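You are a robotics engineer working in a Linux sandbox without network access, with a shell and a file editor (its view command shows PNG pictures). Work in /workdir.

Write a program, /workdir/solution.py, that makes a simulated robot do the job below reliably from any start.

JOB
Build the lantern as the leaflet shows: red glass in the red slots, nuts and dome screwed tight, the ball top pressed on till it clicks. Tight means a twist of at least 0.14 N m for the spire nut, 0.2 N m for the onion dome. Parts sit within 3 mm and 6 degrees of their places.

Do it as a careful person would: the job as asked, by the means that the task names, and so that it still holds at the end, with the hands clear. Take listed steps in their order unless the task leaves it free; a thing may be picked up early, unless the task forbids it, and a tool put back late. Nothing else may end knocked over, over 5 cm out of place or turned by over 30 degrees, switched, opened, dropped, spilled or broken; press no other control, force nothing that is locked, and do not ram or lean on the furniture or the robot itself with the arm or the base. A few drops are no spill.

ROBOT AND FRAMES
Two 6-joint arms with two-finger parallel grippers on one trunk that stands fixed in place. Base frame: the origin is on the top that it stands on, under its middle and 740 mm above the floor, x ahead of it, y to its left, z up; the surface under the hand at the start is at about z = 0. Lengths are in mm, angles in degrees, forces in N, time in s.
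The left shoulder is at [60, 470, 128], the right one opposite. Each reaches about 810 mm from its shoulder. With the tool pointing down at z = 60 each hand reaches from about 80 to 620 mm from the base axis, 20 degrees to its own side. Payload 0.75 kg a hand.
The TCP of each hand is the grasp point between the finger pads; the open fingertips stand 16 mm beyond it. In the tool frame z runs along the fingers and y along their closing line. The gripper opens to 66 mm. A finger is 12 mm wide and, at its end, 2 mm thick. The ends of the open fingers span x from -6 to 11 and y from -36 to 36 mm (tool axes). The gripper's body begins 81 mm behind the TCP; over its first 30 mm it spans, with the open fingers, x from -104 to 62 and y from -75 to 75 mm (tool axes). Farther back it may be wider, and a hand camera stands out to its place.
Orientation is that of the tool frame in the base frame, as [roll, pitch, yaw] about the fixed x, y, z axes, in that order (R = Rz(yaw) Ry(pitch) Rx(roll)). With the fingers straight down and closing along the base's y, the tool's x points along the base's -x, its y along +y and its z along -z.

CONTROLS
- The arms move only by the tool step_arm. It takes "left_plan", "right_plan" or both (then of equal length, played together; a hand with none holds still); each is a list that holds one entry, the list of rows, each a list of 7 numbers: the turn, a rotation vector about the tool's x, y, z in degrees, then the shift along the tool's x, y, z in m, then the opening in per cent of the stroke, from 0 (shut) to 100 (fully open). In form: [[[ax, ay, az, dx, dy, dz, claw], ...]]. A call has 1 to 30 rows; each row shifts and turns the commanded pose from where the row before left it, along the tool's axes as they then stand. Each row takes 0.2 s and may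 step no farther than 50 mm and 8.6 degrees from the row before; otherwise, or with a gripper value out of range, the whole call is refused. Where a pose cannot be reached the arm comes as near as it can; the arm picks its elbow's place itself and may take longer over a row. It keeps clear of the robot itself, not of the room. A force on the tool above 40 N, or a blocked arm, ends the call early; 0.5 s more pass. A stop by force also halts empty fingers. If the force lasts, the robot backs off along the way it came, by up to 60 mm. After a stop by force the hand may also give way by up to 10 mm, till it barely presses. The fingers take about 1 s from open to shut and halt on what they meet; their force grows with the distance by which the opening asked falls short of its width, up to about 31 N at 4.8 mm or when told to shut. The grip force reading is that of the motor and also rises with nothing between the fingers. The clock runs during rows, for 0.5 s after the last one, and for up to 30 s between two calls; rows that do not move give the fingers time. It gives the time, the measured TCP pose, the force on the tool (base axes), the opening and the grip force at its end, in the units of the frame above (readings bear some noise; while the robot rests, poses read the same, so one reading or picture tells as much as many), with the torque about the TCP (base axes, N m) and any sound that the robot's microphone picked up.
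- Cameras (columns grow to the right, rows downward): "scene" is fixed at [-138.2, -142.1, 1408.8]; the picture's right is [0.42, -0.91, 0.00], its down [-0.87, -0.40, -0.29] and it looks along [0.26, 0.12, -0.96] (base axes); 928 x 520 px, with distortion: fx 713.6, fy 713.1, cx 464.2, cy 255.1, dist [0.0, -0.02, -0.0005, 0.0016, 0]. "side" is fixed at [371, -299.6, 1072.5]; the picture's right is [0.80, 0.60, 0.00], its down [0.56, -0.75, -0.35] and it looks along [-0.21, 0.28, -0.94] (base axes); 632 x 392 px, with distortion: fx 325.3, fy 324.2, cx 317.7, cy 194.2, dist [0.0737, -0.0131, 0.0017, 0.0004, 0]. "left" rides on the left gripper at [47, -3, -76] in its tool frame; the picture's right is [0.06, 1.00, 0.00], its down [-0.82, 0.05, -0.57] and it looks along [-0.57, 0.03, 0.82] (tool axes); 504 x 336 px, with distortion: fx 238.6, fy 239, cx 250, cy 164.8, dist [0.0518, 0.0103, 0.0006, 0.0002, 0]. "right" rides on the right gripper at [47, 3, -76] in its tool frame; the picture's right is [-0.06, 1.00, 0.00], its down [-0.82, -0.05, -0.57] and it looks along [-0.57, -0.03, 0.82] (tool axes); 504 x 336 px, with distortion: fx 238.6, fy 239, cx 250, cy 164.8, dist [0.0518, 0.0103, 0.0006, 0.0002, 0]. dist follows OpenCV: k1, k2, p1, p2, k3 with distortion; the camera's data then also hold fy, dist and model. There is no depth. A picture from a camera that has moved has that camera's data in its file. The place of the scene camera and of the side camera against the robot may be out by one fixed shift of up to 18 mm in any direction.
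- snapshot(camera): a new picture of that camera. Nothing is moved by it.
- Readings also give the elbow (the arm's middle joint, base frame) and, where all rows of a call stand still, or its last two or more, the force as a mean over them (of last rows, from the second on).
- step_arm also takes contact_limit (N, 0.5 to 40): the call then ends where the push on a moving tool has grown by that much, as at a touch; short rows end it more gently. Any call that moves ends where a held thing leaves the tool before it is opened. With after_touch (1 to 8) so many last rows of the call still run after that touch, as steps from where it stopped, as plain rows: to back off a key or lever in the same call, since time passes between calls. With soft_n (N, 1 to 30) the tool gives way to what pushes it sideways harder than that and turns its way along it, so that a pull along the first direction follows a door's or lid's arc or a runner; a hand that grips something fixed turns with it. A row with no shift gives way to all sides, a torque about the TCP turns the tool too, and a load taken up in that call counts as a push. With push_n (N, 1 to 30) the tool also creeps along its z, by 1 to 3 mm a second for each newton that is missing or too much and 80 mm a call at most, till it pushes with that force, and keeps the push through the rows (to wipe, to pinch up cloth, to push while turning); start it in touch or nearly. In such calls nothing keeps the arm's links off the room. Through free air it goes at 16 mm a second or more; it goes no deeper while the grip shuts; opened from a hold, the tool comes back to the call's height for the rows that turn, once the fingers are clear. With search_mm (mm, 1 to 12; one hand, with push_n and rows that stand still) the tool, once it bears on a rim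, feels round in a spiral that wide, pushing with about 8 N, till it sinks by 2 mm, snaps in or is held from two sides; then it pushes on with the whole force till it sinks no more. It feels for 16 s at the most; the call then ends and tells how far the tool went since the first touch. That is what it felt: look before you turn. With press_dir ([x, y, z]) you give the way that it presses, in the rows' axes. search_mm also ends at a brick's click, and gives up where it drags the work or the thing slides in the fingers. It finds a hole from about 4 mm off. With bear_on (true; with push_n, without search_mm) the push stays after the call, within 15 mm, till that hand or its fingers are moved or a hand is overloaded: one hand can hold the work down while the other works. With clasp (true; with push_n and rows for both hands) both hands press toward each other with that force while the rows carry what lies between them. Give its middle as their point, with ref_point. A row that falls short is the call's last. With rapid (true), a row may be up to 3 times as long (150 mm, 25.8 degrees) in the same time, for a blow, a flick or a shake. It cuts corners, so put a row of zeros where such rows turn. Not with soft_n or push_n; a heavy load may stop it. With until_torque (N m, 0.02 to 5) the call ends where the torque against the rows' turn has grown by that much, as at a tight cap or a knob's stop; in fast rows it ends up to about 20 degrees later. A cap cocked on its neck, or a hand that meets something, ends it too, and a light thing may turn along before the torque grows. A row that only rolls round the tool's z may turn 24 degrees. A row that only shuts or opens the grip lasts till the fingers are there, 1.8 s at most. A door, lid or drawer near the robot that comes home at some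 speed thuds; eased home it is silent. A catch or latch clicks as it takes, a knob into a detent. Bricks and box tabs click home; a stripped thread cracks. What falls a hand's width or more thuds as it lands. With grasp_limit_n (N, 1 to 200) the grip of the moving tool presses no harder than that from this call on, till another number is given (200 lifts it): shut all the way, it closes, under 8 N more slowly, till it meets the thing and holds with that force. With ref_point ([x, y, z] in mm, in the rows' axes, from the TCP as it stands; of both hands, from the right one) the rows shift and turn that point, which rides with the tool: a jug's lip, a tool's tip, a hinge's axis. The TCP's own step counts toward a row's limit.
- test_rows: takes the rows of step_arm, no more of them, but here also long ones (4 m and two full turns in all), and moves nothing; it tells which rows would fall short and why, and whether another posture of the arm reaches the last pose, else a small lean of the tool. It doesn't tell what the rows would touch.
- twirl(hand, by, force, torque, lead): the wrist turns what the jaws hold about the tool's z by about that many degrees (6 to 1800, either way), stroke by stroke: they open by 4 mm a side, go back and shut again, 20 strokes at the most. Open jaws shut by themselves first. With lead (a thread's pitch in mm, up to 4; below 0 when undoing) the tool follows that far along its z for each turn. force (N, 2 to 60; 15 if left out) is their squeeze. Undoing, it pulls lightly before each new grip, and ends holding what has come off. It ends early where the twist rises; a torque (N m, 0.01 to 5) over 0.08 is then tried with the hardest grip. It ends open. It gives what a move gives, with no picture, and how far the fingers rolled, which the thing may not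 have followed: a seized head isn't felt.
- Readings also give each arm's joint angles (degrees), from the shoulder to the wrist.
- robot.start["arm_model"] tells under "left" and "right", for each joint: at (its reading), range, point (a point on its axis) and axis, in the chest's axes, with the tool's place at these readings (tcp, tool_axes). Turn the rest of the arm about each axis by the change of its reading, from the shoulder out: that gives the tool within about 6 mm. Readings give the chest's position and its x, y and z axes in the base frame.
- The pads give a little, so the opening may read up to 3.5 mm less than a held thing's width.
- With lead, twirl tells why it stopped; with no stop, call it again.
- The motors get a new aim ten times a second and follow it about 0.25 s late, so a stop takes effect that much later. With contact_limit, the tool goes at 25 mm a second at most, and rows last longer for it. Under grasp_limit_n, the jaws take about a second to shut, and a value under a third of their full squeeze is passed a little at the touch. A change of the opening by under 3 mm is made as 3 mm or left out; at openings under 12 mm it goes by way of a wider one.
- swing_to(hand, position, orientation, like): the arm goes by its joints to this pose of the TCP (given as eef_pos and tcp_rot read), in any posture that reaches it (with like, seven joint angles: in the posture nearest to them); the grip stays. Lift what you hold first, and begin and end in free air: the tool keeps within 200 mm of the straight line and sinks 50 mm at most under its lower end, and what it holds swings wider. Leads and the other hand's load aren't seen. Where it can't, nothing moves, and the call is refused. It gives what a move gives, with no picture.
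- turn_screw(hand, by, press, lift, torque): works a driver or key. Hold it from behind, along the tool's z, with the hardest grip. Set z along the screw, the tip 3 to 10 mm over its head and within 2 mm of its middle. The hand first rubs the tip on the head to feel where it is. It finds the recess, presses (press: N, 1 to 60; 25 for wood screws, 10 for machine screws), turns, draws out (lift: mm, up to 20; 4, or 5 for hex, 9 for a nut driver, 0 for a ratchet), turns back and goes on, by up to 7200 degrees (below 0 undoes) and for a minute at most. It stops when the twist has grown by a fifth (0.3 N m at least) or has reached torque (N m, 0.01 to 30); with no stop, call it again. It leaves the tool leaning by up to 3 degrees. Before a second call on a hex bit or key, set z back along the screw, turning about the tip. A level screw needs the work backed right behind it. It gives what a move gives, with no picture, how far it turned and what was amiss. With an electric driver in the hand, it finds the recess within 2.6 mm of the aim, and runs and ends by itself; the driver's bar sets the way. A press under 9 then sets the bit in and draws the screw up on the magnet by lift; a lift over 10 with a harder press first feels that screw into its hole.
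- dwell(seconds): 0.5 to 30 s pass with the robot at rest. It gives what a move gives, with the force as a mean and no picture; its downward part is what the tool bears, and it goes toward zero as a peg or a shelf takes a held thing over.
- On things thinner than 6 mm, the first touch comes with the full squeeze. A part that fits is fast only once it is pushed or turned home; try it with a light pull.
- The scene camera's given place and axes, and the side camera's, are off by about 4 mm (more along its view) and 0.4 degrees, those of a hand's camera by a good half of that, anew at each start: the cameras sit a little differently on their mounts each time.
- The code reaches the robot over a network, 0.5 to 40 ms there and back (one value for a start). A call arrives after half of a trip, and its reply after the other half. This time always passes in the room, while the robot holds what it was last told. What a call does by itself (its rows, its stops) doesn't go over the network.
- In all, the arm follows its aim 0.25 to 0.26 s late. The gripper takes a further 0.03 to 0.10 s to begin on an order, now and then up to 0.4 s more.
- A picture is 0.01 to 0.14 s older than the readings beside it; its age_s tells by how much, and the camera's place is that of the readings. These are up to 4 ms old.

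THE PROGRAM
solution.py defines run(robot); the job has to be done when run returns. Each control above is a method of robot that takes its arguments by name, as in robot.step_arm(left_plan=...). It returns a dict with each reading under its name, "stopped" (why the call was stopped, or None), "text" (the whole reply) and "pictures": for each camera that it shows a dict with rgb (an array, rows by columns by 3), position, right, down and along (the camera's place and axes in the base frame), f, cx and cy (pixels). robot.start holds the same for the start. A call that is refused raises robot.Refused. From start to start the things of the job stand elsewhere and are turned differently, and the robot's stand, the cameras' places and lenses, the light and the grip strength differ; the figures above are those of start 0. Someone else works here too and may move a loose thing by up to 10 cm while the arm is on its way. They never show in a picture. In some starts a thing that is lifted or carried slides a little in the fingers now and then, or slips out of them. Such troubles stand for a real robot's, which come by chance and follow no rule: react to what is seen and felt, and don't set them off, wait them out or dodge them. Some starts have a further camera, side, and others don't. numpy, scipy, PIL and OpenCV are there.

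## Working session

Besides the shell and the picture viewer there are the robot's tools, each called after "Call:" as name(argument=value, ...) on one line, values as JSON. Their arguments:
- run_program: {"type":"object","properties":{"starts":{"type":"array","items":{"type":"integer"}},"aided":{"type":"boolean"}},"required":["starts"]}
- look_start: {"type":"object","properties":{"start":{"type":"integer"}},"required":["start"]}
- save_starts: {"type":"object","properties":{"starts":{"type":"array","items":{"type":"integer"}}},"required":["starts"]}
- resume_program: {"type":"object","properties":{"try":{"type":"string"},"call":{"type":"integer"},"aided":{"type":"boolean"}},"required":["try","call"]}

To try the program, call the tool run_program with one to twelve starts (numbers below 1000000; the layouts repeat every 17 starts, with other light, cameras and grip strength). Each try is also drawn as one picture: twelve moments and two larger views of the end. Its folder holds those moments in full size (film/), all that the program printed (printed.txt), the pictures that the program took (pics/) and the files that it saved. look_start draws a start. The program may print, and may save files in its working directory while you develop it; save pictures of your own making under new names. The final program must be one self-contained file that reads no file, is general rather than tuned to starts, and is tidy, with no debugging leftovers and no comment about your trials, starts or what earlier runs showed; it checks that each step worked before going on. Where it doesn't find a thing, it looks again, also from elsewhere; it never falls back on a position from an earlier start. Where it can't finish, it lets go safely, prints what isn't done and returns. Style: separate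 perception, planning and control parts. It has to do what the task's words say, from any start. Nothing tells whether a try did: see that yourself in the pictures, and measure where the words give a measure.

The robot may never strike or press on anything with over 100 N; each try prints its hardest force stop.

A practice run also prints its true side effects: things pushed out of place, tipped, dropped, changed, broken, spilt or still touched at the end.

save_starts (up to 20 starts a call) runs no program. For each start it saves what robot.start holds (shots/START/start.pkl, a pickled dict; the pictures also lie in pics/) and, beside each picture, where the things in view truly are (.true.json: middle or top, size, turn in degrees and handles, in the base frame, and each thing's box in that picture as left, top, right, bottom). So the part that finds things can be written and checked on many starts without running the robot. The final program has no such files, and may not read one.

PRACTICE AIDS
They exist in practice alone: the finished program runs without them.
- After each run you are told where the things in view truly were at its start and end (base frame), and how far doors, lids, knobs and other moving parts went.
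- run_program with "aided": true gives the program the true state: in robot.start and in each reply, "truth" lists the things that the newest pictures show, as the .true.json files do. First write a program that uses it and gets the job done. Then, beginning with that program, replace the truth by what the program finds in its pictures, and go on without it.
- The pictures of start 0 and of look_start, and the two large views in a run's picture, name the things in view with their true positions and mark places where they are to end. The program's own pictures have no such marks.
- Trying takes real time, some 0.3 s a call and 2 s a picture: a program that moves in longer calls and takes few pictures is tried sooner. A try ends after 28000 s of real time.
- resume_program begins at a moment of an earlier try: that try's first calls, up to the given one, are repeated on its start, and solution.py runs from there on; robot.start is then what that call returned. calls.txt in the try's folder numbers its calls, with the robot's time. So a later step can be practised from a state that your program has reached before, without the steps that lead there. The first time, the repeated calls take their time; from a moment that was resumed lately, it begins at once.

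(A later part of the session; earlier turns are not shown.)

```bash
cd /workdir; cat src/g_control.py
```

```text
# ======================================================================================
# Control
# ======================================================================================

class Failure(Exception):
    """A step didn't work."""


class DeadEnd(Exception):
    """A step can't work, however often it is tried."""


class NoRoute(DeadEnd):
    """The planner knows no way to bring a part to a place."""


class Arm:
    """Moves one hand to true poses, by way of the estimate of its errors."""

    ROW_SHIFT, ROW_TURN = 42.0, 8.0
    TRIM_GAIN, TRIM_LIMIT = np.array([0.7, 0.7, 0.5, 0.3, 0.3, 0.6]), np.array([8, 8, 10, 1.5, 1.5, 2])
    DROOP, FRICTION = np.array([0, 0.3, 0.34, 0, 0.08, 0]), np.array([0.11, 0.55, 0.42, 0.24, 0.2, 0.14])

    def __init__(self, robot, world, side):
        self.robot, self.world, self.side = robot, world, side
        self.hand = world.hands[side]
        self.kinematics = self.hand.kinematics
        self.opening, self.sounds = FULL_OPENING, ""
        self.command, self.reply = self.hand.reading, robot.start
        self.goal, self.sense, self.trim = self.hand.q, np.zeros(6), np.zeros(6)

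    @property
    def tool(self):
        return self.world.pose(self.hand)

    @property
    def twist(self):
        """The torque against a clockwise turn of the upright tool."""
        return self.reply[self.side + "_wrist_torque"][2]

    @property
    def support(self):
        """The upward force on the tool."""
        return self.reply[self.side + "_force"][2]

    @property
    def lag(self):
        """How far the tool is above where it was sent."""
        return self.hand.reading[2, 3] - self.kinematics.forward(self.goal)[2, 3]

    def note(self, reply):
        self.reply = reply
        self.sounds += str(reply.get("heard", ""))
        for hand in self.world.hands.values():
            hand.read(reply)
        return reply

    def resync(self):
        """Makes the pose that the arm is at its commanded one."""
        self.command, self.goal = self.hand.reading, self.hand.q
        angles = Rotation.from_matrix(self.command[:3, :3]).as_euler("xyz", degrees=True)
        try:
            self.note(self.robot.swing_to(hand=self.side, position=self.command[:3, 3].tolist(), orientation=angles.tolist()))
        except self.robot.Refused as refusal:
            print(f"The {self.side} arm can't be reset here: {refusal}")

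    def aim(self, T):
        """The joints, as the motors read them, that put the tool truly at T."""
        q = self.kinematics.joints(T)
        reading = None if q is None else q - self.world.joint_errors(self.hand, q)
        if q is None or np.any(((reading < JOINT_LOW - 4) | (reading > JOINT_HIGH + 4))[:5]):
            raise Failure(f"a pose is out of the {self.side} arm's reach")
        return reading

    def send(self, poses, **options):
        """Commands one pose a row; tells whether the arm got to the last. Rows are rounded as the robot rounds them."""
        for first in range(0, len(poses), 30):
            rows = []
            for T in poses[first:first + 30]:
                twist = to_twist(inverse(self.command) @ T)
                shift, rotation = twist[:3].round(1), twist[3:].round(2)
                self.command = self.command @ from_twist(np.r_[shift, rotation])
                rows.append([*rotation.tolist(), *(shift / 1000).tolist(), 100 * self.opening / FULL_OPENING])
            reply = self.note(self.robot.step_arm(**{self.side + "_plan": [rows]}, **options))
            if reply["stopped"] or "out of reach" in reply["text"]:
                print(f"The {self.side} arm stopped: {reply['stopped'] or 'out of reach'}")
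                self.resync()
                return False
        return True

    def play(self, commands, **options):
        """Runs through commanded poses, in as many rows as it takes."""
        poses = [self.command]
        for command in commands:
            twist = to_twist(inverse(poses[-1]) @ command)
            count = 1 + int(max(np.linalg.norm(twist[:3]) / 49, np.linalg.norm(twist[3:]) / 8.5))
            poses += [poses[-1] @ from_twist(twist * k / count) for k in range(1, count + 1)]
        return self.send(poses[1:], **options)

    def led(self, way):
        """Commanded poses for a list of joints; each joint is led by as much as weight and friction hold it back."""
        commands = []
        for q in way:
            self.sense = np.clip(self.sense + (q - self.goal) / 0.15, -1, 1)
            self.goal = q
            lead = self.sense * self.FRICTION - self.DROOP
            load = self.kinematics.sag(q)[0]
            lead[1] += 0.55 * abs(load) * self.sense[1] - 1.35 * load
            commands.append(self.kinematics.forward(np.clip(q + lead, JOINT_LOW - 3, JOINT_HIGH + 3)))
        return commands

    def relax(self):
        """Starts the next move from where the arm is, so that it no longer presses on anything."""
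        self.goal, self.trim = self.hand.q, np.zeros(6)

    def follow(self, path, still=0):
        """Goes along straight lines between sets of true joints."""
        way = [self.hand.q]
        for q in path[1:]:
            start, goal = way[-1], self.aim(self.kinematics.forward(q))
            poses = [self.kinematics.forward(start + share * (goal - start)) for share in np.linspace(0, 1, 9)]
            steps = np.array([to_twist(inverse(a) @ b) for a, b in zip(poses, poses[1:])])
            count = 1 + int(8 * max(np.linalg.norm(steps[:, :3], axis=1).max() / self.ROW_SHIFT,
                                    np.linalg.norm(steps[:, 3:], axis=1).max() / self.ROW_TURN))
            way += [start + (goal - start) * k / count for k in range(1, count + 1)]
        if len(way) > 1:
            way.insert(-1, 0.25 * way[-2] + 0.75 * way[-1])
            self.relax()
            commands = self.led(way[1:])
            if not self.play(commands + commands[-1:] * still):
                raise Failure(f"the {self.side} arm was stopped on its way")

    def travel(self, T, opening=None, still=1):
        """Goes to a pose on a way that is clear of everything."""
        wide = max(self.opening, opening or 0)
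        space = Space(self.world, self.hand, self.hand.width if self.world.children(self.hand) else wide)
        goal = space.joints(T)
        path = None if goal is None else space.path(self.kinematics.joints(self.tool, np.inf), goal)
        if path is None:
            raise Failure(f"the {self.side} arm has no clear way")
        self.opening = opening or self.opening
        if effort(path[0], goal) > 0.5:
            self.world.change_posture(self.hand)
        self.follow(path, still)

    def shift(self, shifts, speed=60.0):
        """Goes straight through poses that are shifted from the present one, as far as the arm reaches."""
        start, space, points = self.tool, Space(self.world, self.hand, self.hand.width), [np.zeros(3)]
        for shift in shifts:
            points += list(np.linspace(points[-1], shift, 2 + int(np.linalg.norm(shift - points[-1]) / speed / 0.2))[1:])
        poses = list(itertools.takewhile(lambda T: space.joints(T) is not None, (pose(p) @ start for p in points[1:])))
        self.relax()
        return not poses or self.play(self.led([self.aim(T) for T in poses]))

    def rise(self, height):
        return self.shift([-height * DOWN])

    def error(self, T, point):
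        """How far a point that rides on the tool, and the tool's turn, are from where the pose T has them."""
        tool = self.tool
        return np.r_[carry(tool, point) - carry(T, point), to_twist(pose(rotation=tool[:3, :3] @ T[:3, :3].T))[3:]]

    def lower(self, T, point, speed=30.0, **options):
        """Goes straight to T, trimmed about a point on the tool by what earlier moves fell short of."""
        centre, start = carry(T, point), self.kinematics.forward(self.goal)
        goal = self.kinematics.forward(self.aim(pose(centre) @ from_twist(self.trim) @ pose(-centre) @ T))
        twist = to_twist(inverse(start) @ goal)
        count = 1 + int(np.linalg.norm(twist[:3]) / speed / 0.2)
        way = [self.kinematics.joints(start @ from_twist(twist * k / count), np.inf) for k in range(1, count + 1)]
        return self.play(self.led(way), **options)

    def settle(self, T, point, heights, tolerance=(np.inf, np.inf, np.inf)):
        """Comes down over T through these heights, trimming away the error of the point at each.

        It goes on in a few small steps till the errors sideways, in height and in yaw are within the tolerance.
        Tells whether the way down was free.
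        """
        for k, height in enumerate([*heights, *(heights[-1] - 0.4 * np.arange(1, 5))]):
            lag = self.lag
            if not self.lower(lifted(T, height), point):
                raise Failure(f"the {self.side} arm was stopped on its way down")
            error = self.error(lifted(T, max(height, heights[-1])), point)
            trace("settle", height, error, self.trim)
            if error[2] > 8 and self.lag > lag + 2.5:
                return False
            if k >= len(heights) - 1 and np.all(np.abs([np.hypot(*error[:2]), error[2], error[5]]) < tolerance):
                break
            self.trim = np.clip(self.trim - error * self.TRIM_GAIN, -self.TRIM_LIMIT, self.TRIM_LIMIT)
        return True

    def grip(self, opening):
        self.opening = opening
        if not self.play([self.command] * (1 if opening else 2)):
            self.play([self.command] * 2)

    def release(self, grip):
        """Stops pressing and opens just enough to be clear of a part."""
        self.relax()
        self.opening = min(max(grip.release, 0 if self.opening else self.hand.width + 8), FULL_OPENING)
        self.play(self.led([self.goal] * 3))

    def push(self, force, shift=None):
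        """Pushes straight down for two seconds, and then along a level shift if one is given."""
        shifts = [np.zeros(3)] * 10 + ([] if shift is None else list(np.outer(np.linspace(0.05, 1, 20), shift)))
        if self.send([pose(s) @ self.command for s in shifts], push_n=force, press_dir=(DOWN @ self.tool[:3, :3]).tolist()):
            self.resync()

    def roll(self, angle):
        """Turns the wrist's last joint to this angle."""
        change = angle - self.kinematics.joints(self.command, np.inf)[5]
        self.goal = np.r_[self.goal[:5], angle]
        steps = np.linspace(0, change, 2 + int(abs(change) / 23.5))[1:]
        if not self.send([self.command @ turn(2, step) for step in steps]):
            raise Failure(f"the {self.side} wrist was stopped")

    def view(self):
        return View(self.world.hands.values(), self.hand, self.robot.snapshot(camera=self.side)["pictures"][self.side])
```

```bash
cd /workdir; export OMP_NUM_THREADS=1 OPENBLAS_NUM_THREADS=1; cat dev/final.py; python3 dev/final.py; wc solution.py; grep -n "trace\|open(\|pickle\|debug\|TODO" solution.py; awk 'length>130' solution.py | wc -l; sed -n 1,260p solution.py
```

```text
"""Builds the self-contained solution.py: the sources without tracing and resume helpers."""
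import ast,glob,re
text='\n'.join(open(f).read().rstrip('\n')+'\n' for f in sorted(glob.glob('/workdir/src/[a-z]_*.py')))
lines=text.split('\n'); drop=set()
for n in ast.walk(ast.parse(text)):
    if isinstance(n,ast.Expr) and isinstance(n.value,ast.Call) and isinstance(n.value.func,ast.Name) and n.value.func.id.startswith('trace'):
        drop|=set(range(n.lineno-1,n.end_lineno))
text='\n'.join(l for i,l in enumerate(lines) if i not in drop)
open('/workdir/solution.py','w').write(text)
tree=ast.parse(text)
for f in ast.walk(tree):
    if isinstance(f,ast.FunctionDef):
        st={n.id for n in ast.walk(f) if isinstance(n,ast.Name) and isinstance(n.ctx,ast.Store)}|{a.arg for a in f.args.args}
        ld={n.id for n in ast.walk(f) if isinstance(n,ast.Name) and isinstance(n.ctx,ast.Load)}
        if st-ld-{'_','self'}: print('unused in',f.name,st-ld-{'_','self'})
print(len(text.split('\n')),'lines; longest',max(map(len,text.split('\n'))),'trace' in text)
2806 lines; longest 134 False
  2805  17706 145584 solution.py
3
"""Builds the candle lantern with two arms and their hand cameras.

Lengths are in mm and angles in degrees. A pose is a 4 x 4 matrix; a twist is a shift (3)
followed by a rotation vector (3).
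"""
import copy
import itertools
from functools import cached_property, lru_cache

import cv2
import numpy as np
from scipy.spatial import ConvexHull, cKDTree
from scipy.spatial.transform import Rotation

RAD = np.pi / 180


# ======================================================================================
# Geometry
# ======================================================================================

def pose(shift=(0, 0, 0), rotation=None):
    T = np.eye(4)
    T[:3, 3] = shift
    if rotation is not None:
        T[:3, :3] = rotation
    return T


def turn(axis, angle):
    """The pose that turns about the axis 0 (x), 1 (y) or 2 (z)."""
    T = np.eye(4)
    i, j = (axis + 1) % 3, (axis + 2) % 3
    T[i, i] = T[j, j] = np.cos(angle * RAD)
    T[j, i] = np.sin(angle * RAD)
    T[i, j] = -T[j, i]
    return T


def planar(x, y, yaw=0.0, z=0.0):
    return pose((x, y, z)) @ turn(2, yaw)


def inverse(T):
    return pose(-T[:3, :3].T @ T[:3, 3], T[:3, :3].T)


def carry(T, points):
    return np.asarray(points, float) @ T[:3, :3].T + T[:3, 3]


def from_twist(twist):
    return pose(twist[:3], cv2.Rodrigues(np.asarray(twist[3:], float) * RAD)[0])


def to_twist(T):
    return np.r_[T[:3, 3], Rotation.from_matrix(T[:3, :3]).as_rotvec(degrees=True)]


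def adjoint(T):
    """The matrix that takes a twist about the frame T to the same twist about the frame that T is given in."""
    A = np.kron(np.eye(2), T[:3, :3])
    A[:3, 3:] = np.cross(T[:3, 3], T[:3, :3].T).T * RAD
    return A


def unit(v):
    return v / (np.linalg.norm(v, axis=-1, keepdims=True) + 1e-12)


def heading(v):
    return np.arctan2(v[1], v[0]) / RAD


def wrap(angle, period=360.0):
    return (angle + period / 2) % period - period / 2


def angle_between(a, b):
    return np.arccos(np.clip(unit(a) @ unit(b), -1, 1)) / RAD


def polar(radius, angle, z=0.0):
    return np.array([radius * np.cos(angle * RAD), radius * np.sin(angle * RAD), z])


def lifted(T, height):
    return pose((0, 0, height)) @ T


class Block:
    """A convex solid with flat faces, given by its corners."""

    def __init__(self, corners, weight=1.0):
        self.corners = np.asarray(corners, float)
        self.weight = weight
        hull = ConvexHull(self.corners)
        self.planes = np.unique(hull.equations.round(5), axis=0)
        self.triangles = self.corners[hull.simplices]
        self.edges = []
        for face, neighbours in enumerate(hull.neighbors):
            for k, other in enumerate(neighbours):
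                n1, n2 = hull.equations[face, :3], hull.equations[other, :3]
                if other > face and n1 @ n2 < 0.99:
                    a, b = self.corners[np.delete(hull.simplices[face], k)]
                    self.edges.append((a, b, n1, n2))

    def moved(self, T):
        return Block(carry(T, self.corners), self.weight)

    def surface(self, spacing):
        points = []
        for a, b, c in self.triangles:
            steps = np.linspace(0, 1, 2 + int(np.linalg.norm([b - a, c - b, a - c], axis=1).max() / spacing))
            u, v = np.meshgrid(steps, steps)
            points.append(a + np.outer(u[u + v < 1.001], b - a) + np.outer(v[u + v < 1.001], c - a))
        return np.vstack(points)

    def edge_samples(self, eye, pitch):
        """Rows of point, tangent, outward direction and outline flag, for the edges seen from the eye."""
        rows = []
        for a, b, n1, n2 in self.edges:
            front1, front2 = n1 @ (eye - a) > 0, n2 @ (eye - a) > 0
            if front1 or front2:
                rows.append(line_samples(a, b, n1 + n2, front1 != front2, eye, pitch))
        return rows


class Lathe:
    """A turned solid about an upright axis; the profile (radius, z) runs up the outside."""

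    def __init__(self, profile, at=(0, 0, 0), weight=1.0):
        self.profile = np.asarray(profile, float)
        self.at = np.asarray(at, float)
        self.weight = weight
        step = np.diff(self.profile, axis=0)
        self.normals = unit(np.c_[step[:, 1], -step[:, 0]])
        self.cones = np.array([[*self.at[:2], a[1] + self.at[2], b[1] + self.at[2], a[0], (b[0] - a[0]) / (b[1] - a[1])]
                               for a, b in zip(self.profile, self.profile[1:]) if b[1] > a[1]])

    def moved(self, T):
        return Lathe(self.profile, carry(T, self.at), self.weight)

    def surface(self, spacing):
        rings = [ring for a, b in zip(self.profile, self.profile[1:])
                 for ring in np.linspace(a, b, 2 + int(np.linalg.norm(b - a) / spacing))]
        return self.at + [polar(r, angle, z) for r, z in rings
                          for angle in np.linspace(0, 360, 5 + int(2 * np.pi * r / spacing))]

    def edge_samples(self, eye, pitch):
        rows = []
        for x, y, z0, z1, r0, slope in self.cones:
            away = eye[:2] - (x, y)
            cosine = (r0 + slope * (eye[2] - z0)) / (np.hypot(*away) + 1e-9)
            for side in (-1, 1) if abs(cosine) < 1 else ():
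                out = polar(1, heading(away) + side * np.arccos(cosine) / RAD)
                a, b = (x, y, z0) + r0 * out, (x, y, z1) + (r0 + slope * (z1 - z0)) * out
                rows.append(line_samples(a, b, out - (0, 0, slope), True, eye, pitch))
        for (r, z), n1, n2 in zip(self.profile[1:], self.normals, self.normals[1:]):
            centre = self.at + (0, 0, z)
            count = max(8, int(2 * np.pi * r / (pitch * np.linalg.norm(eye - centre))))
            angles = np.arange(count) * 2 * np.pi / count
            out = np.c_[np.cos(angles), np.sin(angles), np.zeros(count)]
            points = centre + r * out
            normals = [n[0] * out + (0, 0, n[1]) for n in (n1, n2)]
            front1, front2 = [np.sum(n * (eye - points), axis=1) > 0 for n in normals]
            outline = front1 != front2
            tangents = np.c_[-out[:, 1], out[:, 0], out[:, 2]]
            rows.append(np.c_[points, tangents, normals[0] + normals[1], outline][outline | (front1 & (n1 @ n2 < 0.75))])
        return rows


def line_samples(a, b, outward, outline, eye, pitch):
    count = int(np.linalg.norm(unit(a - eye) - unit(b - eye)) / pitch + 0.6)
    points = a + (b - a) * ((np.arange(count) + 0.5) / max(count, 1))[:, None]
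    return np.c_[points, np.tile([*unit(b - a), *outward, outline], (count, 1))]


def box(xs, ys, zs, weight=1.0):
    return Block(list(itertools.product(xs, ys, zs)), weight)


def hexagon(radius, zs, weight=1.0):
    return Block([polar(radius, 60 * k, z) for k in range(6) for z in zs], weight)


class Shape:
    """A rigid set of solids."""

    def __init__(self, solids):
        self.solids = list(solids)
        blocks = [s.planes for s in self.solids if isinstance(s, Block)]
        self.planes = np.vstack(blocks + [np.zeros((0, 4))])
        self.first_plane = np.cumsum([0] + [len(b) for b in blocks])[:-1]
        self.cones = np.vstack([s.cones for s in self.solids if isinstance(s, Lathe)] + [np.zeros((0, 6))])
        corners = [s.corners for s in self.solids if isinstance(s, Block)]
        corners += [[(x + r, y + r, z1), (x - r, y - r, z0)]
                    for x, y, z0, z1, r0, k in self.cones for r in [max(r0, r0 + k * (z1 - z0))]]
        low, high = np.vstack(corners).min(axis=0), np.vstack(corners).max(axis=0)
        self.low, self.high = low, high
        self.centre, self.radius = (low + high) / 2, np.linalg.norm(high - low) / 2

    @cached_property
    def cloud(self):
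        """Points spread over the surface."""
        spacing = np.clip((self.radius / 60) ** 2, 3, 12)
        points = np.vstack([solid.surface(spacing) for solid in self.solids])
        return points[np.unique((points / spacing).round(), axis=0, return_index=True)[1]]

    def contains(self, points):
        inside = np.zeros(len(points), bool)
        if len(self.planes):
            depths = points @ self.planes[:, :3].T + self.planes[:, 3]
            inside |= (np.maximum.reduceat(depths, self.first_plane, axis=1) <= 0).any(axis=1)
        for x, y, z0, z1, r0, slope in self.cones:
            z = points[:, 2]
            inside |= (z >= z0) & (z <= z1) & (np.hypot(points[:, 0] - x, points[:, 1] - y) <= r0 + slope * (z - z0))
        return inside

    def hit(self, eye, ends, reach=1.0, shrink=0.0):
        """Which of the rays from the eye through the ends meet a solid within reach times their length."""
        result, rays = np.zeros(len(ends), bool), ends - eye + 1e-9
        lengths, to_centre = np.sqrt(np.einsum("ij,ij->i", rays, rays)), self.centre - eye
        along = np.clip(rays @ to_centre / lengths, 0, reach * lengths)
        gaps = to_centre @ to_centre - along * (2 * rays @ to_centre / lengths - along)
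        near = np.flatnonzero(gaps < (self.radius - min(shrink, 0)) ** 2)
        for first in range(0, len(near), 1000):
            result[near[first:first + 1000]] = self.meets(eye, rays[near[first:first + 1000]], reach, shrink)
        return result

    def meets(self, eye, d, reach, shrink):
        met = np.zeros(len(d), bool)
        if len(self.planes):
            rate = d @ self.planes[:, :3].T
            t = -(self.planes[:, :3] @ eye + self.planes[:, 3] + shrink) / rate
            enter = np.maximum.reduceat(np.where(rate < 0, t, 0), self.first_plane, axis=1)
            leave = np.minimum.reduceat(np.where(rate > 0, t, reach), self.first_plane, axis=1)
            met |= (np.maximum(enter, 0) < np.minimum(leave, reach)).any(axis=1)
        if len(self.cones):
            x, y, z0, z1, r0, slope = self.cones.T
            dx, dy, dz = d.T[:, :, None]
            ta, tb = (z0 + shrink / 4 - eye[2]) / dz, (z1 - shrink / 4 - eye[2]) / dz
            enter, leave = np.maximum(np.minimum(ta, tb), 0), np.minimum(np.maximum(ta, tb), reach)
            ox, oy, r = eye[0] - x, eye[1] - y, r0 - shrink + slope * (eye[2] - z0)
            a = dx * dx + dy * dy - (slope * dz) ** 2
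            b = ox * dx + oy * dy - r * slope * dz
            c = ox * ox + oy * oy - r * r
            nearest = np.clip(-b / np.maximum(a, 1e-9), enter, np.maximum(enter, leave))
            met |= ((enter < leave) & ((a * nearest + 2 * b) * nearest + c < 0)).any(axis=1)
        return met

    def edge_samples(self, eye, pitch):
        rows = [np.c_[r, np.full(len(r), s.weight)] for s in self.solids if s.weight for r in s.edge_samples(eye, pitch)]
        return np.vstack(rows + [np.zeros((0, 11))])


# ======================================================================================
# The kit and the gripper
# ======================================================================================
```

```bash
cd /workdir; awk 'length>128 {print FILENAME": "FNR": "length}' solution.py; grep -n "^# [A-Z]" solution.py; sed -n '/^# Perception/,$p' solution.py | head -470
```

```text
solution.py: 909: 132
solution.py: 929: 134
solution.py: 1129: 129
solution.py: 1220: 133
solution.py: 1298: 130
solution.py: 1334: 129
solution.py: 1606: 130
solution.py: 2643: 130
solution.py: 2655: 129
19:# Geometry
258:# The kit and the gripper
393:# Perception: fitting shapes to pictures
595:# Perception: the estimate of the arms' errors and of where the things are
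861:# Perception: searching the table, and telling colours and holes
1176:# Planning
1185:# To stand up what lies: the tilts of the tool, each with the lean from which the part rocks upright by itself.
1658:# Control
1876:# Skills: looking
2190:# Skills: handling
2469:# Skills: fastening
2596:# The job
# Perception: fitting shapes to pictures
# ======================================================================================

class Picture:
    """A camera picture with its lens model, its table mask and its edge maps."""

    def __init__(self, data):
        self.rgb = np.asarray(data["rgb"], np.uint8)
        self.height, self.width = self.rgb.shape[:2]
        self.focal = np.array([data["f"], data.get("fy", data["f"])])
        self.middle = np.array([data["cx"], data["cy"]])
        self.dist = np.array(data.get("dist", [0] * 5), float)
        blueness, _, light = self.colours()
        level = max(np.median(blueness[blueness > 0.06]), 0.09) if np.any(blueness > 0.06) else 0.15
        self.table = np.clip((blueness / level - 0.25) / 0.45, 0, 1).astype(np.float32)
        table_light = np.median(light[self.table > 0.7]) if np.any(self.table > 0.7) else 80
        self.robot = (self.table < 0.5) & (blueness > -0.06) & (light < 0.8 * table_light)

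    def colours(self):
        """Maps of how blue, how red and how light the picture is."""
        red, green, blue = np.moveaxis(cv2.GaussianBlur(self.rgb.astype(np.float32), (0, 0), 0.8), 2, 0)
        total = red + green + blue + 20
        return (blue - red) / total, (red - 2 * green + blue) / total, total / 3

    @lru_cache(maxsize=3)
    def gradient(self):
        smooth = cv2.GaussianBlur(self.rgb.astype(np.float32), (0, 0), 0.6)
        return np.dstack([cv2.Scharr(smooth, -1, 1, 0), cv2.Scharr(smooth, -1, 0, 1)]) / 32

    def project(self, points):
        x, y = (points[:, :2] / np.maximum(points[:, 2:], 1)).T
        k1, k2, p1, p2, _ = self.dist
        r2 = x * x + y * y
        scale = 1 + np.minimum(r2, 3) * (k1 + k2 * np.minimum(r2, 3))
        return np.c_[x * scale + 2 * p1 * x * y + p2 * (r2 + 2 * x * x),
                     y * scale + 2 * p2 * x * y + p1 * (r2 + 2 * y * y)] * self.focal + self.middle

    def rays(self, pixels):
        """The directions of the pixels, with a depth of 1."""
        pixels = np.asarray(pixels, float).reshape(-1, 2)
        rays = np.c_[(pixels - self.middle) / self.focal, np.ones(len(pixels))]
        for _ in range(6):
            rays[:, :2] += 0.85 * (pixels - self.project(rays)) / self.focal
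        return rays

    def inside(self, pixels, margin=3):
        return np.all((pixels >= margin) & (pixels <= (self.width - 1 - margin, self.height - 1 - margin)), axis=-1)

    @lru_cache(maxsize=8)
    def edge_map(self, blur=0.0):
        """Per pixel: the edge strength with its doubled direction (2), and the table mask's slope (2)."""
        if blur:
            return cv2.GaussianBlur(self.edge_map(), (0, 0), blur) * np.float32(np.hypot(1, blur))
        gx, gy = self.gradient()[..., :3], self.gradient()[..., 3:]
        a, b = np.einsum("ijk,ijk->ij", gx - gy, gx + gy), 2 * np.einsum("ijk,ijk->ij", gx, gy)
        strength = np.sqrt(np.hypot(a, b)) + 1e-3
        gain = 1 / (strength * (strength + 14))
        return np.dstack([a * gain, b * gain, cv2.Scharr(self.table, -1, 1, 0) / 16, cv2.Scharr(self.table, -1, 0, 1) / 16])


def sample(image, pixels):
    """Bilinear values of an image at a 2-D array of pixels."""
    pixels = pixels.astype(np.float32)
    return cv2.remap(image, pixels[..., 0], pixels[..., 1], cv2.INTER_LINEAR)


def covered(others, ends, reach=1.0, shrink=0.0):
    """Which rays from the camera to the ends meet one of the (shape, pose in the camera) pairs."""
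    result = np.zeros(len(ends), bool)
    for shape, T in others:
        back = inverse(T)
        result |= shape.hit(back[:3, 3], carry(back, ends), reach, shrink)
    return result


def within(others, points):
    """Which of the points lie in one of the (shape, pose) pairs."""
    result = np.zeros(len(points), bool)
    for shape, T in others:
        local = carry(inverse(T), points)
        near = np.all((local > shape.low) & (local < shape.high), axis=1)
        result[near] |= shape.contains(local[near])
    return result


class Outline:
    """The visible edge points of a shape at a pose in the camera, and how they move with a twist of it."""

    def __init__(self, picture, shape, T, others, spacing=3.0):
        self.picture = picture
        eye = inverse(T)[:3, 3]
        rows = shape.edge_samples(eye, spacing / picture.focal[0])
        points = carry(T, rows[:, :3])
        keep = (points[:, 2] > 20) & picture.inside(picture.project(points))
        rows, points = rows[keep], points[keep]
        keep = ~shape.hit(eye, rows[:, :3], 0.997, 0.25) & ~covered(others, points, 0.99, -0.6)
        rows, points = rows[keep], points[keep]
        self.local, self.weight = rows[:, :3], rows[:, 10]
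        self.pixels = picture.project(points)
        along = unit(picture.project(points + 0.1 * rows[:, 3:6] @ T[:3, :3].T) - self.pixels)
        out = picture.project(points + 0.1 * rows[:, 6:9] @ T[:3, :3].T) - self.pixels
        normals = along[:, ::-1] * (1, -1)
        self.normals = normals * np.where(np.sum(normals * out, axis=1) < 0, -1, 1)[:, None]
        beside = picture.rays(self.pixels + 2.5 * self.normals)
        self.on_table = (rows[:, 9] > 0) & ~covered([(shape, T)] + others, beside, 2000)
        self.motion = np.stack([(picture.project(carry(T @ from_twist(step), self.local)) - self.pixels) / 0.01
                                for step in 0.01 * np.eye(6)], axis=2)

    def scores(self, twists, blur):
        """How well the edge points lie on edges of the picture after each of the twists."""
        pick = slice(None, None, max(1, len(self.local) // 250))
        pixels = self.pixels[pick] + np.tensordot(twists, self.motion[pick], (1, 2))
        nx, ny = self.normals[pick].T
        table = 1.5 * self.on_table[pick]
        wanted = np.c_[nx * nx - ny * ny, 2 * nx * ny, nx * table, ny * table] * self.weight[pick, None]
        found = sample(self.picture.edge_map(blur), pixels)
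        return found.reshape(len(twists), -1) @ wanted.ravel().astype(np.float32) / self.weight[pick].sum()

    def candidates(self, reach=4.0, step=0.5):
        """For each point, the offsets along its normal at which the picture has an edge, and their strengths."""
        offsets = np.arange(-reach - step, reach + 1.5 * step, step)
        along = self.normals[:, None, ::-1] * (1, -1)
        pixels = self.pixels[:, None] + offsets[None, :, None] * self.normals[:, None]
        gradient = sum(sample(self.picture.gradient(), pixels + k * along) for k in (-1, 0, 1)) / 3
        across, lengthwise = [np.linalg.norm(gradient[..., :3] * d[..., :1] + gradient[..., 3:] * d[..., 1:], axis=2)
                              for d in (self.normals[:, None], along)]
        left, middle, right = across[:, :-2], across[:, 1:-1], across[:, 2:]
        peak = (middle >= left) & (middle > right)
        places = offsets[1:-1] + step * np.clip((left - right) / (2 * (left + right - 2 * middle) - 1e-6), -0.5, 0.5)
        strength = np.maximum(middle - lengthwise[:, 1:-1] - 2, 0)
        strength = strength / (strength + 10)
        outer, inner = [sample(self.picture.table, pixels[:, 1:-1] + k * self.normals[:, None]) for k in (2, -1.5)]
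        strength *= np.where(self.on_table[:, None], 0.35 + 1.3 * np.clip(outer - inner, 0, 1), 1)
        return places, strength * peak


class Fit:
    """A shape's pose in the camera, the information that the picture gave on it, and how well it matches."""

    def __init__(self, T, information, match, count, cost):
        self.T, self.information, self.match, self.count, self.cost = T, information, match, count, cost


def rough_twists(outline, covariance, rng, keep=3):
    """The twists, drawn from the covariance and then bred, that bring the outline best onto edges."""
    root = np.linalg.cholesky(covariance)
    spread = np.sqrt(np.mean(np.sum((outline.motion @ root) ** 2, axis=(1, 2))))
    blur = next(b for b in (1.0, 2.0, 4.0) if spread < 3 * b or b == 4.0)
    draws, step = 1.3 * rng.standard_normal((2000 if spread > 2 else 300, 6)), 0.45
    draws[0] = 0
    while True:
        for _ in range(2):
            merit = outline.scores(draws @ root.T, blur) - 0.004 * np.sum(draws ** 2, axis=1)
            best = draws[np.argsort(-merit)[:25]]
            draws = np.vstack([best, np.repeat(best, 20, axis=0) + step * rng.standard_normal((500, 6))])
            step *= 0.7
        if blur == 1.0:
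            break
        blur /= 2
    chosen = []
    for twist in best @ root.T:
        if all(np.abs(outline.motion @ (twist - other)).mean() > 0.8 for other in chosen):
            chosen.append(twist)
    return chosen[:keep]


def refine(picture, shape, expected, covariance, others, twist):
    """Pulls the outline onto the nearest edges, starting at expected @ twist."""
    stiffness = np.linalg.inv(covariance)
    for widths in ((2.0, 1.5, 1.2, 1.0), (1.0, 0.8, 0.7, 0.7)):
        outline = Outline(picture, shape, expected @ from_twist(twist), others)
        count = len(outline.local)
        if count < 8:
            return None
        places, strengths = outline.candidates()
        slopes = np.einsum("ni,nij->nj", outline.normals, outline.motion)
        trust = outline.weight * min(1.0, (30 / count) ** 0.7) / 0.5 ** 2
        change = np.zeros(6)
        for width in widths:
            shares = strengths * np.exp(-0.5 * ((places - (slopes @ change)[:, None]) / width) ** 2)
            support = shares.sum(axis=1)
            targets = np.sum(shares * places, axis=1) / (support + 1e-9)
            weights = trust * support / (support + 0.2)
            information = slopes.T @ (slopes * weights[:, None])
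            change = np.linalg.solve(information + stiffness, slopes.T @ (weights * targets) - stiffness @ twist)
        twist = to_twist(from_twist(twist) @ from_twist(change))
    match = np.average(np.minimum(shares.max(axis=1) / 0.5, 1), weights=outline.weight)
    return Fit(expected @ from_twist(twist), information, match, count, twist @ stiffness @ twist)


def locate(picture, shape, expected, covariance, others):
    """Fits a shape near its expected pose in the camera; the covariance is that of a twist in its own axes."""
    covariance = covariance + 1e-4 * np.eye(6)
    outline = Outline(picture, shape, expected, others)
    if len(outline.local) < 8:
        return None
    starts = rough_twists(outline, covariance, np.random.default_rng(0))
    fits = [refine(picture, shape, expected, covariance, others, twist) for twist in starts]
    return max((f for f in fits if f), key=lambda f: f.match - 0.003 * f.cost, default=None)


# ======================================================================================
# Perception: the estimate of the arms' errors and of where the things are
# ======================================================================================

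class Kinematics:
    """One arm. Its joints: heading, upper arm and forearm from upright, forearm roll, wrist bend, hand roll."""

    def __init__(self, start, side):
        model = start["arm_model"][side]
        shoulder, elbow, wrist = np.array(model["point"], float)[[1, 3, 5]]
        self.shoulder = shoulder + start["chest position"]
        self.upper, self.fore = np.linalg.norm(elbow - shoulder), np.linalg.norm(wrist - elbow)
        self.hand = np.linalg.norm(model["tcp"] - wrist)

    def frames(self, q):
        """The poses of the elbow, the wrist and the tool."""
        elbow = pose(self.shoulder) @ turn(2, q[0]) @ turn(1, q[1]) @ pose((0, 0, self.upper)) @ turn(1, q[2])
        wrist = elbow @ pose((0, 0, self.fore)) @ turn(2, q[3]) @ turn(1, q[4])
        return elbow, wrist, wrist @ turn(2, q[5]) @ pose((0, 0, self.hand))

    def elbow_back(self, q):
        """The corner of the upper arm, which stands out behind the elbow."""
        return carry(pose(self.shoulder) @ turn(2, q[0]) @ turn(1, q[1]), (-59, 0, self.upper - 12))

    def forward(self, q):
        return self.frames(q)[2]

    def joints(self, T, slack=0.0):
        """The joints for a tool pose, elbow up; None where it is out of reach by more than the slack."""
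        d = T[:3, 3] - self.hand * T[:3, 2] - self.shoulder
        length, a, b = np.linalg.norm(d), self.upper, self.fore
        if not abs(a - b) + 1 < length < a + b + slack:
            return None
        length = min(length, a + b - 0.01)
        slope = np.arctan2(np.hypot(d[0], d[1]), d[2]) / RAD
        upper = slope - np.arccos((a * a + length ** 2 - b * b) / (2 * a * length)) / RAD
        fore = slope + np.arccos((b * b + length ** 2 - a * a) / (2 * b * length)) / RAD
        M = (turn(2, heading(d)) @ turn(1, fore))[:3, :3].T @ T[:3, :3]
        return np.array([heading(d), upper, fore - upper, heading(M[:2, 2]),
                         np.arccos(np.clip(M[2, 2], -1, 1)) / RAD, heading((-M[2, 0], M[2, 1]))])

    @staticmethod
    def sag(q):
        """Numbers that grow with the weight on the shoulder, the elbow and the wrist."""
        upper, fore, hand = np.sin(np.cumsum(q[[1, 2, 4]]) * RAD)
        return np.array([0.7 * upper + 0.4 * fore + 0.1 * hand, 0.4 * fore + 0.1 * hand, 0.1 * hand])


class Thing:
    """A part, or a hand's camera. Its pose in its parent (a Thing, a Hand or None) is rest @ twist."""

    def __init__(self, kind, index):
        self.kind, self.index = kind, index
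        self.parent, self.rest, self.place = None, np.eye(4), None
        self.lost, self.fitted, self.grip = kind is not None, False, kind and kind.grip


class Hand:
    """What is known of one hand: its readings, and where its errors lie in the state.

    The errors are the joints' offsets, their sag under weight, and what is left over in the present posture.
    """

    OFFSETS, SAGS, LEFT_OVER = (0.6, 0.8, 0.8, 1.2, 1.5, 3.0), (0.4, 0.5, 1.5), (0.04, 0.05, 0.05, 0.08, 0.08, 0.08)

    def __init__(self, start, side, index):
        self.side, self.index = side, index
        self.kinematics = Kinematics(start, side)
        self.camera, self.lost, self.failed_grasps = None, False, []
        self.read(start)

    def read(self, reply):
        rotation = Rotation.from_euler("xyz", reply[self.side + "_tcp_rot"], degrees=True).as_matrix()
        self.reading = pose(reply[self.side + "_eef_pos"], rotation)
        self.q = self.kinematics.joints(self.reading, np.inf)
        self.width = reply[self.side + "_gripper_width"]


class View:
    """A hand's picture, with the joints and the openings of both hands at the time."""

    def __init__(self, hands, hand, data):
        self.hand, self.picture = hand, Picture(data)
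        self.widths, self.joints = {h: h.width for h in hands}, {h: h.q for h in hands}
        self.joints[hand] = hand.kinematics.joints(camera_pose(data) @ inverse(hand.camera.rest), np.inf)


def camera_pose(data):
    return pose(data["position"], Rotation.from_matrix(np.array([data["right"], data["down"], data["along"]]).T).as_matrix())


class World:
    """A Kalman filter over the joints' errors, the cameras' mounts and the poses of the things."""

    VIEW_NOISE = np.array([0.2, 0.2, 0.3, 0.07, 0.07, 0.07])

    def __init__(self, start):
        self.x, self.P = np.zeros(0), np.zeros((0, 0))
        self.things, self.hands = [], {}
        self.far_wall, self.right_wall, self.left_edge = 680.0, -570.0, 520.0
        for side in ("left", "right"):
            hand = self.hands[side] = Hand(start, side, self.grow(Hand.OFFSETS + Hand.SAGS + Hand.LEFT_OVER))
            axes = Rotation.from_matrix(np.array(start["arm_model"][side]["tool_axes"]).T).as_matrix()
            hand.camera = Thing(None, self.grow([1.6, 1.8, 3, 0.2, 0.2, 0.2]))
            hand.camera.parent = hand
            hand.camera.rest = inverse(pose(hand.reading[:3, 3], axes)) @ camera_pose(start["pictures"][side])
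        self.fixtures = [(POLE, np.eye(4))] + [(ARM_FOOT, planar(*h.kinematics.shoulder[:2])) for h in self.hands.values()]

    def copy(self):
        """A world to try out further things in."""
        trial = copy.copy(self)
        trial.x, trial.P, trial.things = self.x.copy(), self.P.copy(), list(self.things)
        return trial

    def grow(self, sigmas):
        n = len(self.x)
        self.x = np.r_[self.x, np.zeros(len(sigmas))]
        self.P = np.pad(self.P, (0, len(sigmas)))
        self.P[n:, n:] = np.diag(np.square(sigmas))
        return np.arange(n, len(self.x))

    def add(self, kind):
        """A thing whose place is not known yet."""
        self.things.append(Thing(kind, self.grow(np.zeros(6))))
        return self.things[-1]

    def present(self, without=()):
        """The things whose places are known."""
        return [t for t in self.things if t not in without and not any(node.lost for node in lineage(t))]

    def floor(self):
        """The height that empty hands keep while a long part may stand anywhere."""
        return OVER_LONG_PARTS if any(t.kind.is_long for t in set(self.things) - set(self.present())) else 0.0

    def children(self, parent):
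        return [t for t in self.things if t.parent is parent and not t.lost]

    def assembly(self, thing):
        """The shape of a thing together with all that stands on it."""
        children = self.children(thing)
        if not children:
            return thing.kind.shape
        return Shape(thing.kind.shape.solids + [s.moved(t.rest) for t in children for s in t.kind.shape.solids])

    def put(self, thing, parent, rest, sigmas):
        """Gives a thing a new parent and pose in it, and forgets what was known of its old one."""
        thing.parent, thing.rest, thing.place, thing.lost = parent, rest, None, False
        self.x[thing.index] = self.P[thing.index] = self.P[:, thing.index] = 0
        self.loosen(thing, sigmas)

    def reverse(self, thing):
        """Swaps the ends of a part that looks the same from both."""
        flip = end_for_end(thing.kind)
        thing.rest = thing.rest @ from_twist(self.x[thing.index]) @ flip
        self.x[thing.index] = 0
        self.P[thing.index] = adjoint(flip) @ self.P[thing.index]
        self.P[:, thing.index] = self.P[:, thing.index] @ adjoint(flip).T

    def change_posture(self, hand):
        """Forgets those errors of an arm that held only where it was."""
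        index = hand.index[-6:]
        self.x[index] = self.P[index] = self.P[:, index] = 0
        self.P[index, index] = np.square(Hand.LEFT_OVER)

    def lose(self, thing):
        """Notes that a thing is no longer where it was; tells where that was."""
        T = self.pose(thing)
        self.put(thing, None, T, np.zeros(6))
        thing.lost = True
        return carry(T, thing.kind.shape.centre)

    def loosen(self, thing, sigmas):
        """Allows for a thing having moved by about this twist."""
        sigmas = np.asarray(sigmas, float)
        self.P[np.ix_(thing.index, thing.index)] += np.diag(sigmas ** 2) if sigmas.ndim == 1 else sigmas

    def joint_errors(self, hand, q, x=None):
        errors = (self.x if x is None else x)[hand.index]
        sag = errors[6:9] * hand.kinematics.sag(q)
        return errors[:6] + (0, sag[0], sag[1], 0, sag[2], 0) + errors[9:]

    def pose(self, node, view=None, x=None):
        """The true pose of a thing or a tool, now or at the time of a view."""
        x = self.x if x is None else x
        if node is None:
            return np.eye(4)
        if isinstance(node, Hand):
            q = view.joints[node] if view else node.q
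            return node.kinematics.forward(q + self.joint_errors(node, q, x))
        return self.pose(node.parent, view, x) @ node.rest @ from_twist(x[node.index])

    def relative(self, thing, frame, view=None, x=None):
        return inverse(self.pose(frame, view, x)) @ self.pose(thing, view, x)

    def slopes(self, thing, frame, view=None):
        """How a thing's pose in a frame twists with the state."""
        back = inverse(self.relative(thing, frame, view))
        H = np.zeros((6, len(self.x)))
        for node in lineage(thing) ^ lineage(frame):
            for i in node.index:
                x = self.x.copy()
                x[i] += 0.01
                H[:, i] = to_twist(back @ self.relative(thing, frame, view, x)) / 0.01
        return H

    def solids(self, view=None, without=(), but=None):
        """Pairs of shape and pose for the robot's fixed parts, all things, and the hands but one."""
        pairs = self.fixtures + [(t.kind.shape, self.pose(t, view)) for t in self.present(without)]
        for hand in self.hands.values():
            if hand is not but:
                pairs += self.fingers(hand, view) + [(HAND_BODY, self.pose(hand, view))]
        return pairs

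    def cloud(self, without=()):
        """Points on the robot's fixed parts and on the things."""
        return np.vstack([carry(T, shape.cloud) for shape, T in self.fixtures]
                         + [carry(self.pose(t), t.kind.shape.cloud) for t in self.present(without)])

    def fingers(self, hand, view=None):
        width = view.widths[hand] if view else hand.width
        return [(shape, self.pose(hand, view) @ pose((0, side * width / 2, 0))) for side, shape in FINGERS.items()]

    def in_view(self, view, without=()):
        """Pairs of shape and pose in the camera, for all that a view may show."""
        back = inverse(self.pose(view.hand.camera, view))
        return [(shape, back @ T) for shape, T in self.fingers(view.hand, view) + self.solids(view, without, view.hand)]

    def shows(self, view, thing):
        """Whether a good part of a thing's edges should be seen in a view."""
        T = self.relative(thing, view.hand.camera, view)
        return len(Outline(view.picture, thing.kind.shape, T, self.in_view(view, [thing])).local) > 80

    def fit(self, view, thing, spread=0.0):
        """Fits a thing to a view; spread is the covariance of a move that it may have made."""
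        H = self.slopes(thing, view.hand.camera, view)
        covariance = H @ self.P @ H.T + np.diag(self.VIEW_NOISE ** 2) + spread
        return locate(view.picture, thing.kind.shape, self.relative(thing, view.hand.camera, view), covariance,
                      self.in_view(view, [thing]))

    def absorb(self, view, thing, fit):
        """Updates the state with a fit."""
        H = self.slopes(thing, view.hand.camera, view)
        noise = np.diag(self.VIEW_NOISE ** 2)
        prior = H @ self.P @ H.T + noise + 1e-4 * np.eye(6)
        stiffness = np.linalg.inv(prior)
        gain = self.P @ H.T @ stiffness
        self.x = self.x + gain @ to_twist(inverse(self.relative(thing, view.hand.camera, view)) @ fit.T)
        self.P = self.P - gain @ (prior - np.linalg.inv(stiffness + fit.information)) @ gain.T
        self.P = (self.P + self.P.T) / 2


def lineage(node):
    return set() if node is None else {node} | lineage(getattr(node, "parent", None))


def root_of(node):
    """The thing on the table that a node is or stands on; None if there is none."""
    return next((thing for thing in lineage(node) if isinstance(thing, Thing) and thing.parent is None), None)


def level_spread(T, shift, yaw, height=0.3, lean=0.2):
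    """The covariance of a thing at T that may lie elsewhere on a level surface."""
    R = np.kron(np.eye(2), T[:3, :3])
    return R.T @ np.diag(np.square([shift, shift, height, lean, lean, yaw])) @ R


# ======================================================================================
# Perception: searching the table, and telling colours and holes
# ======================================================================================
```

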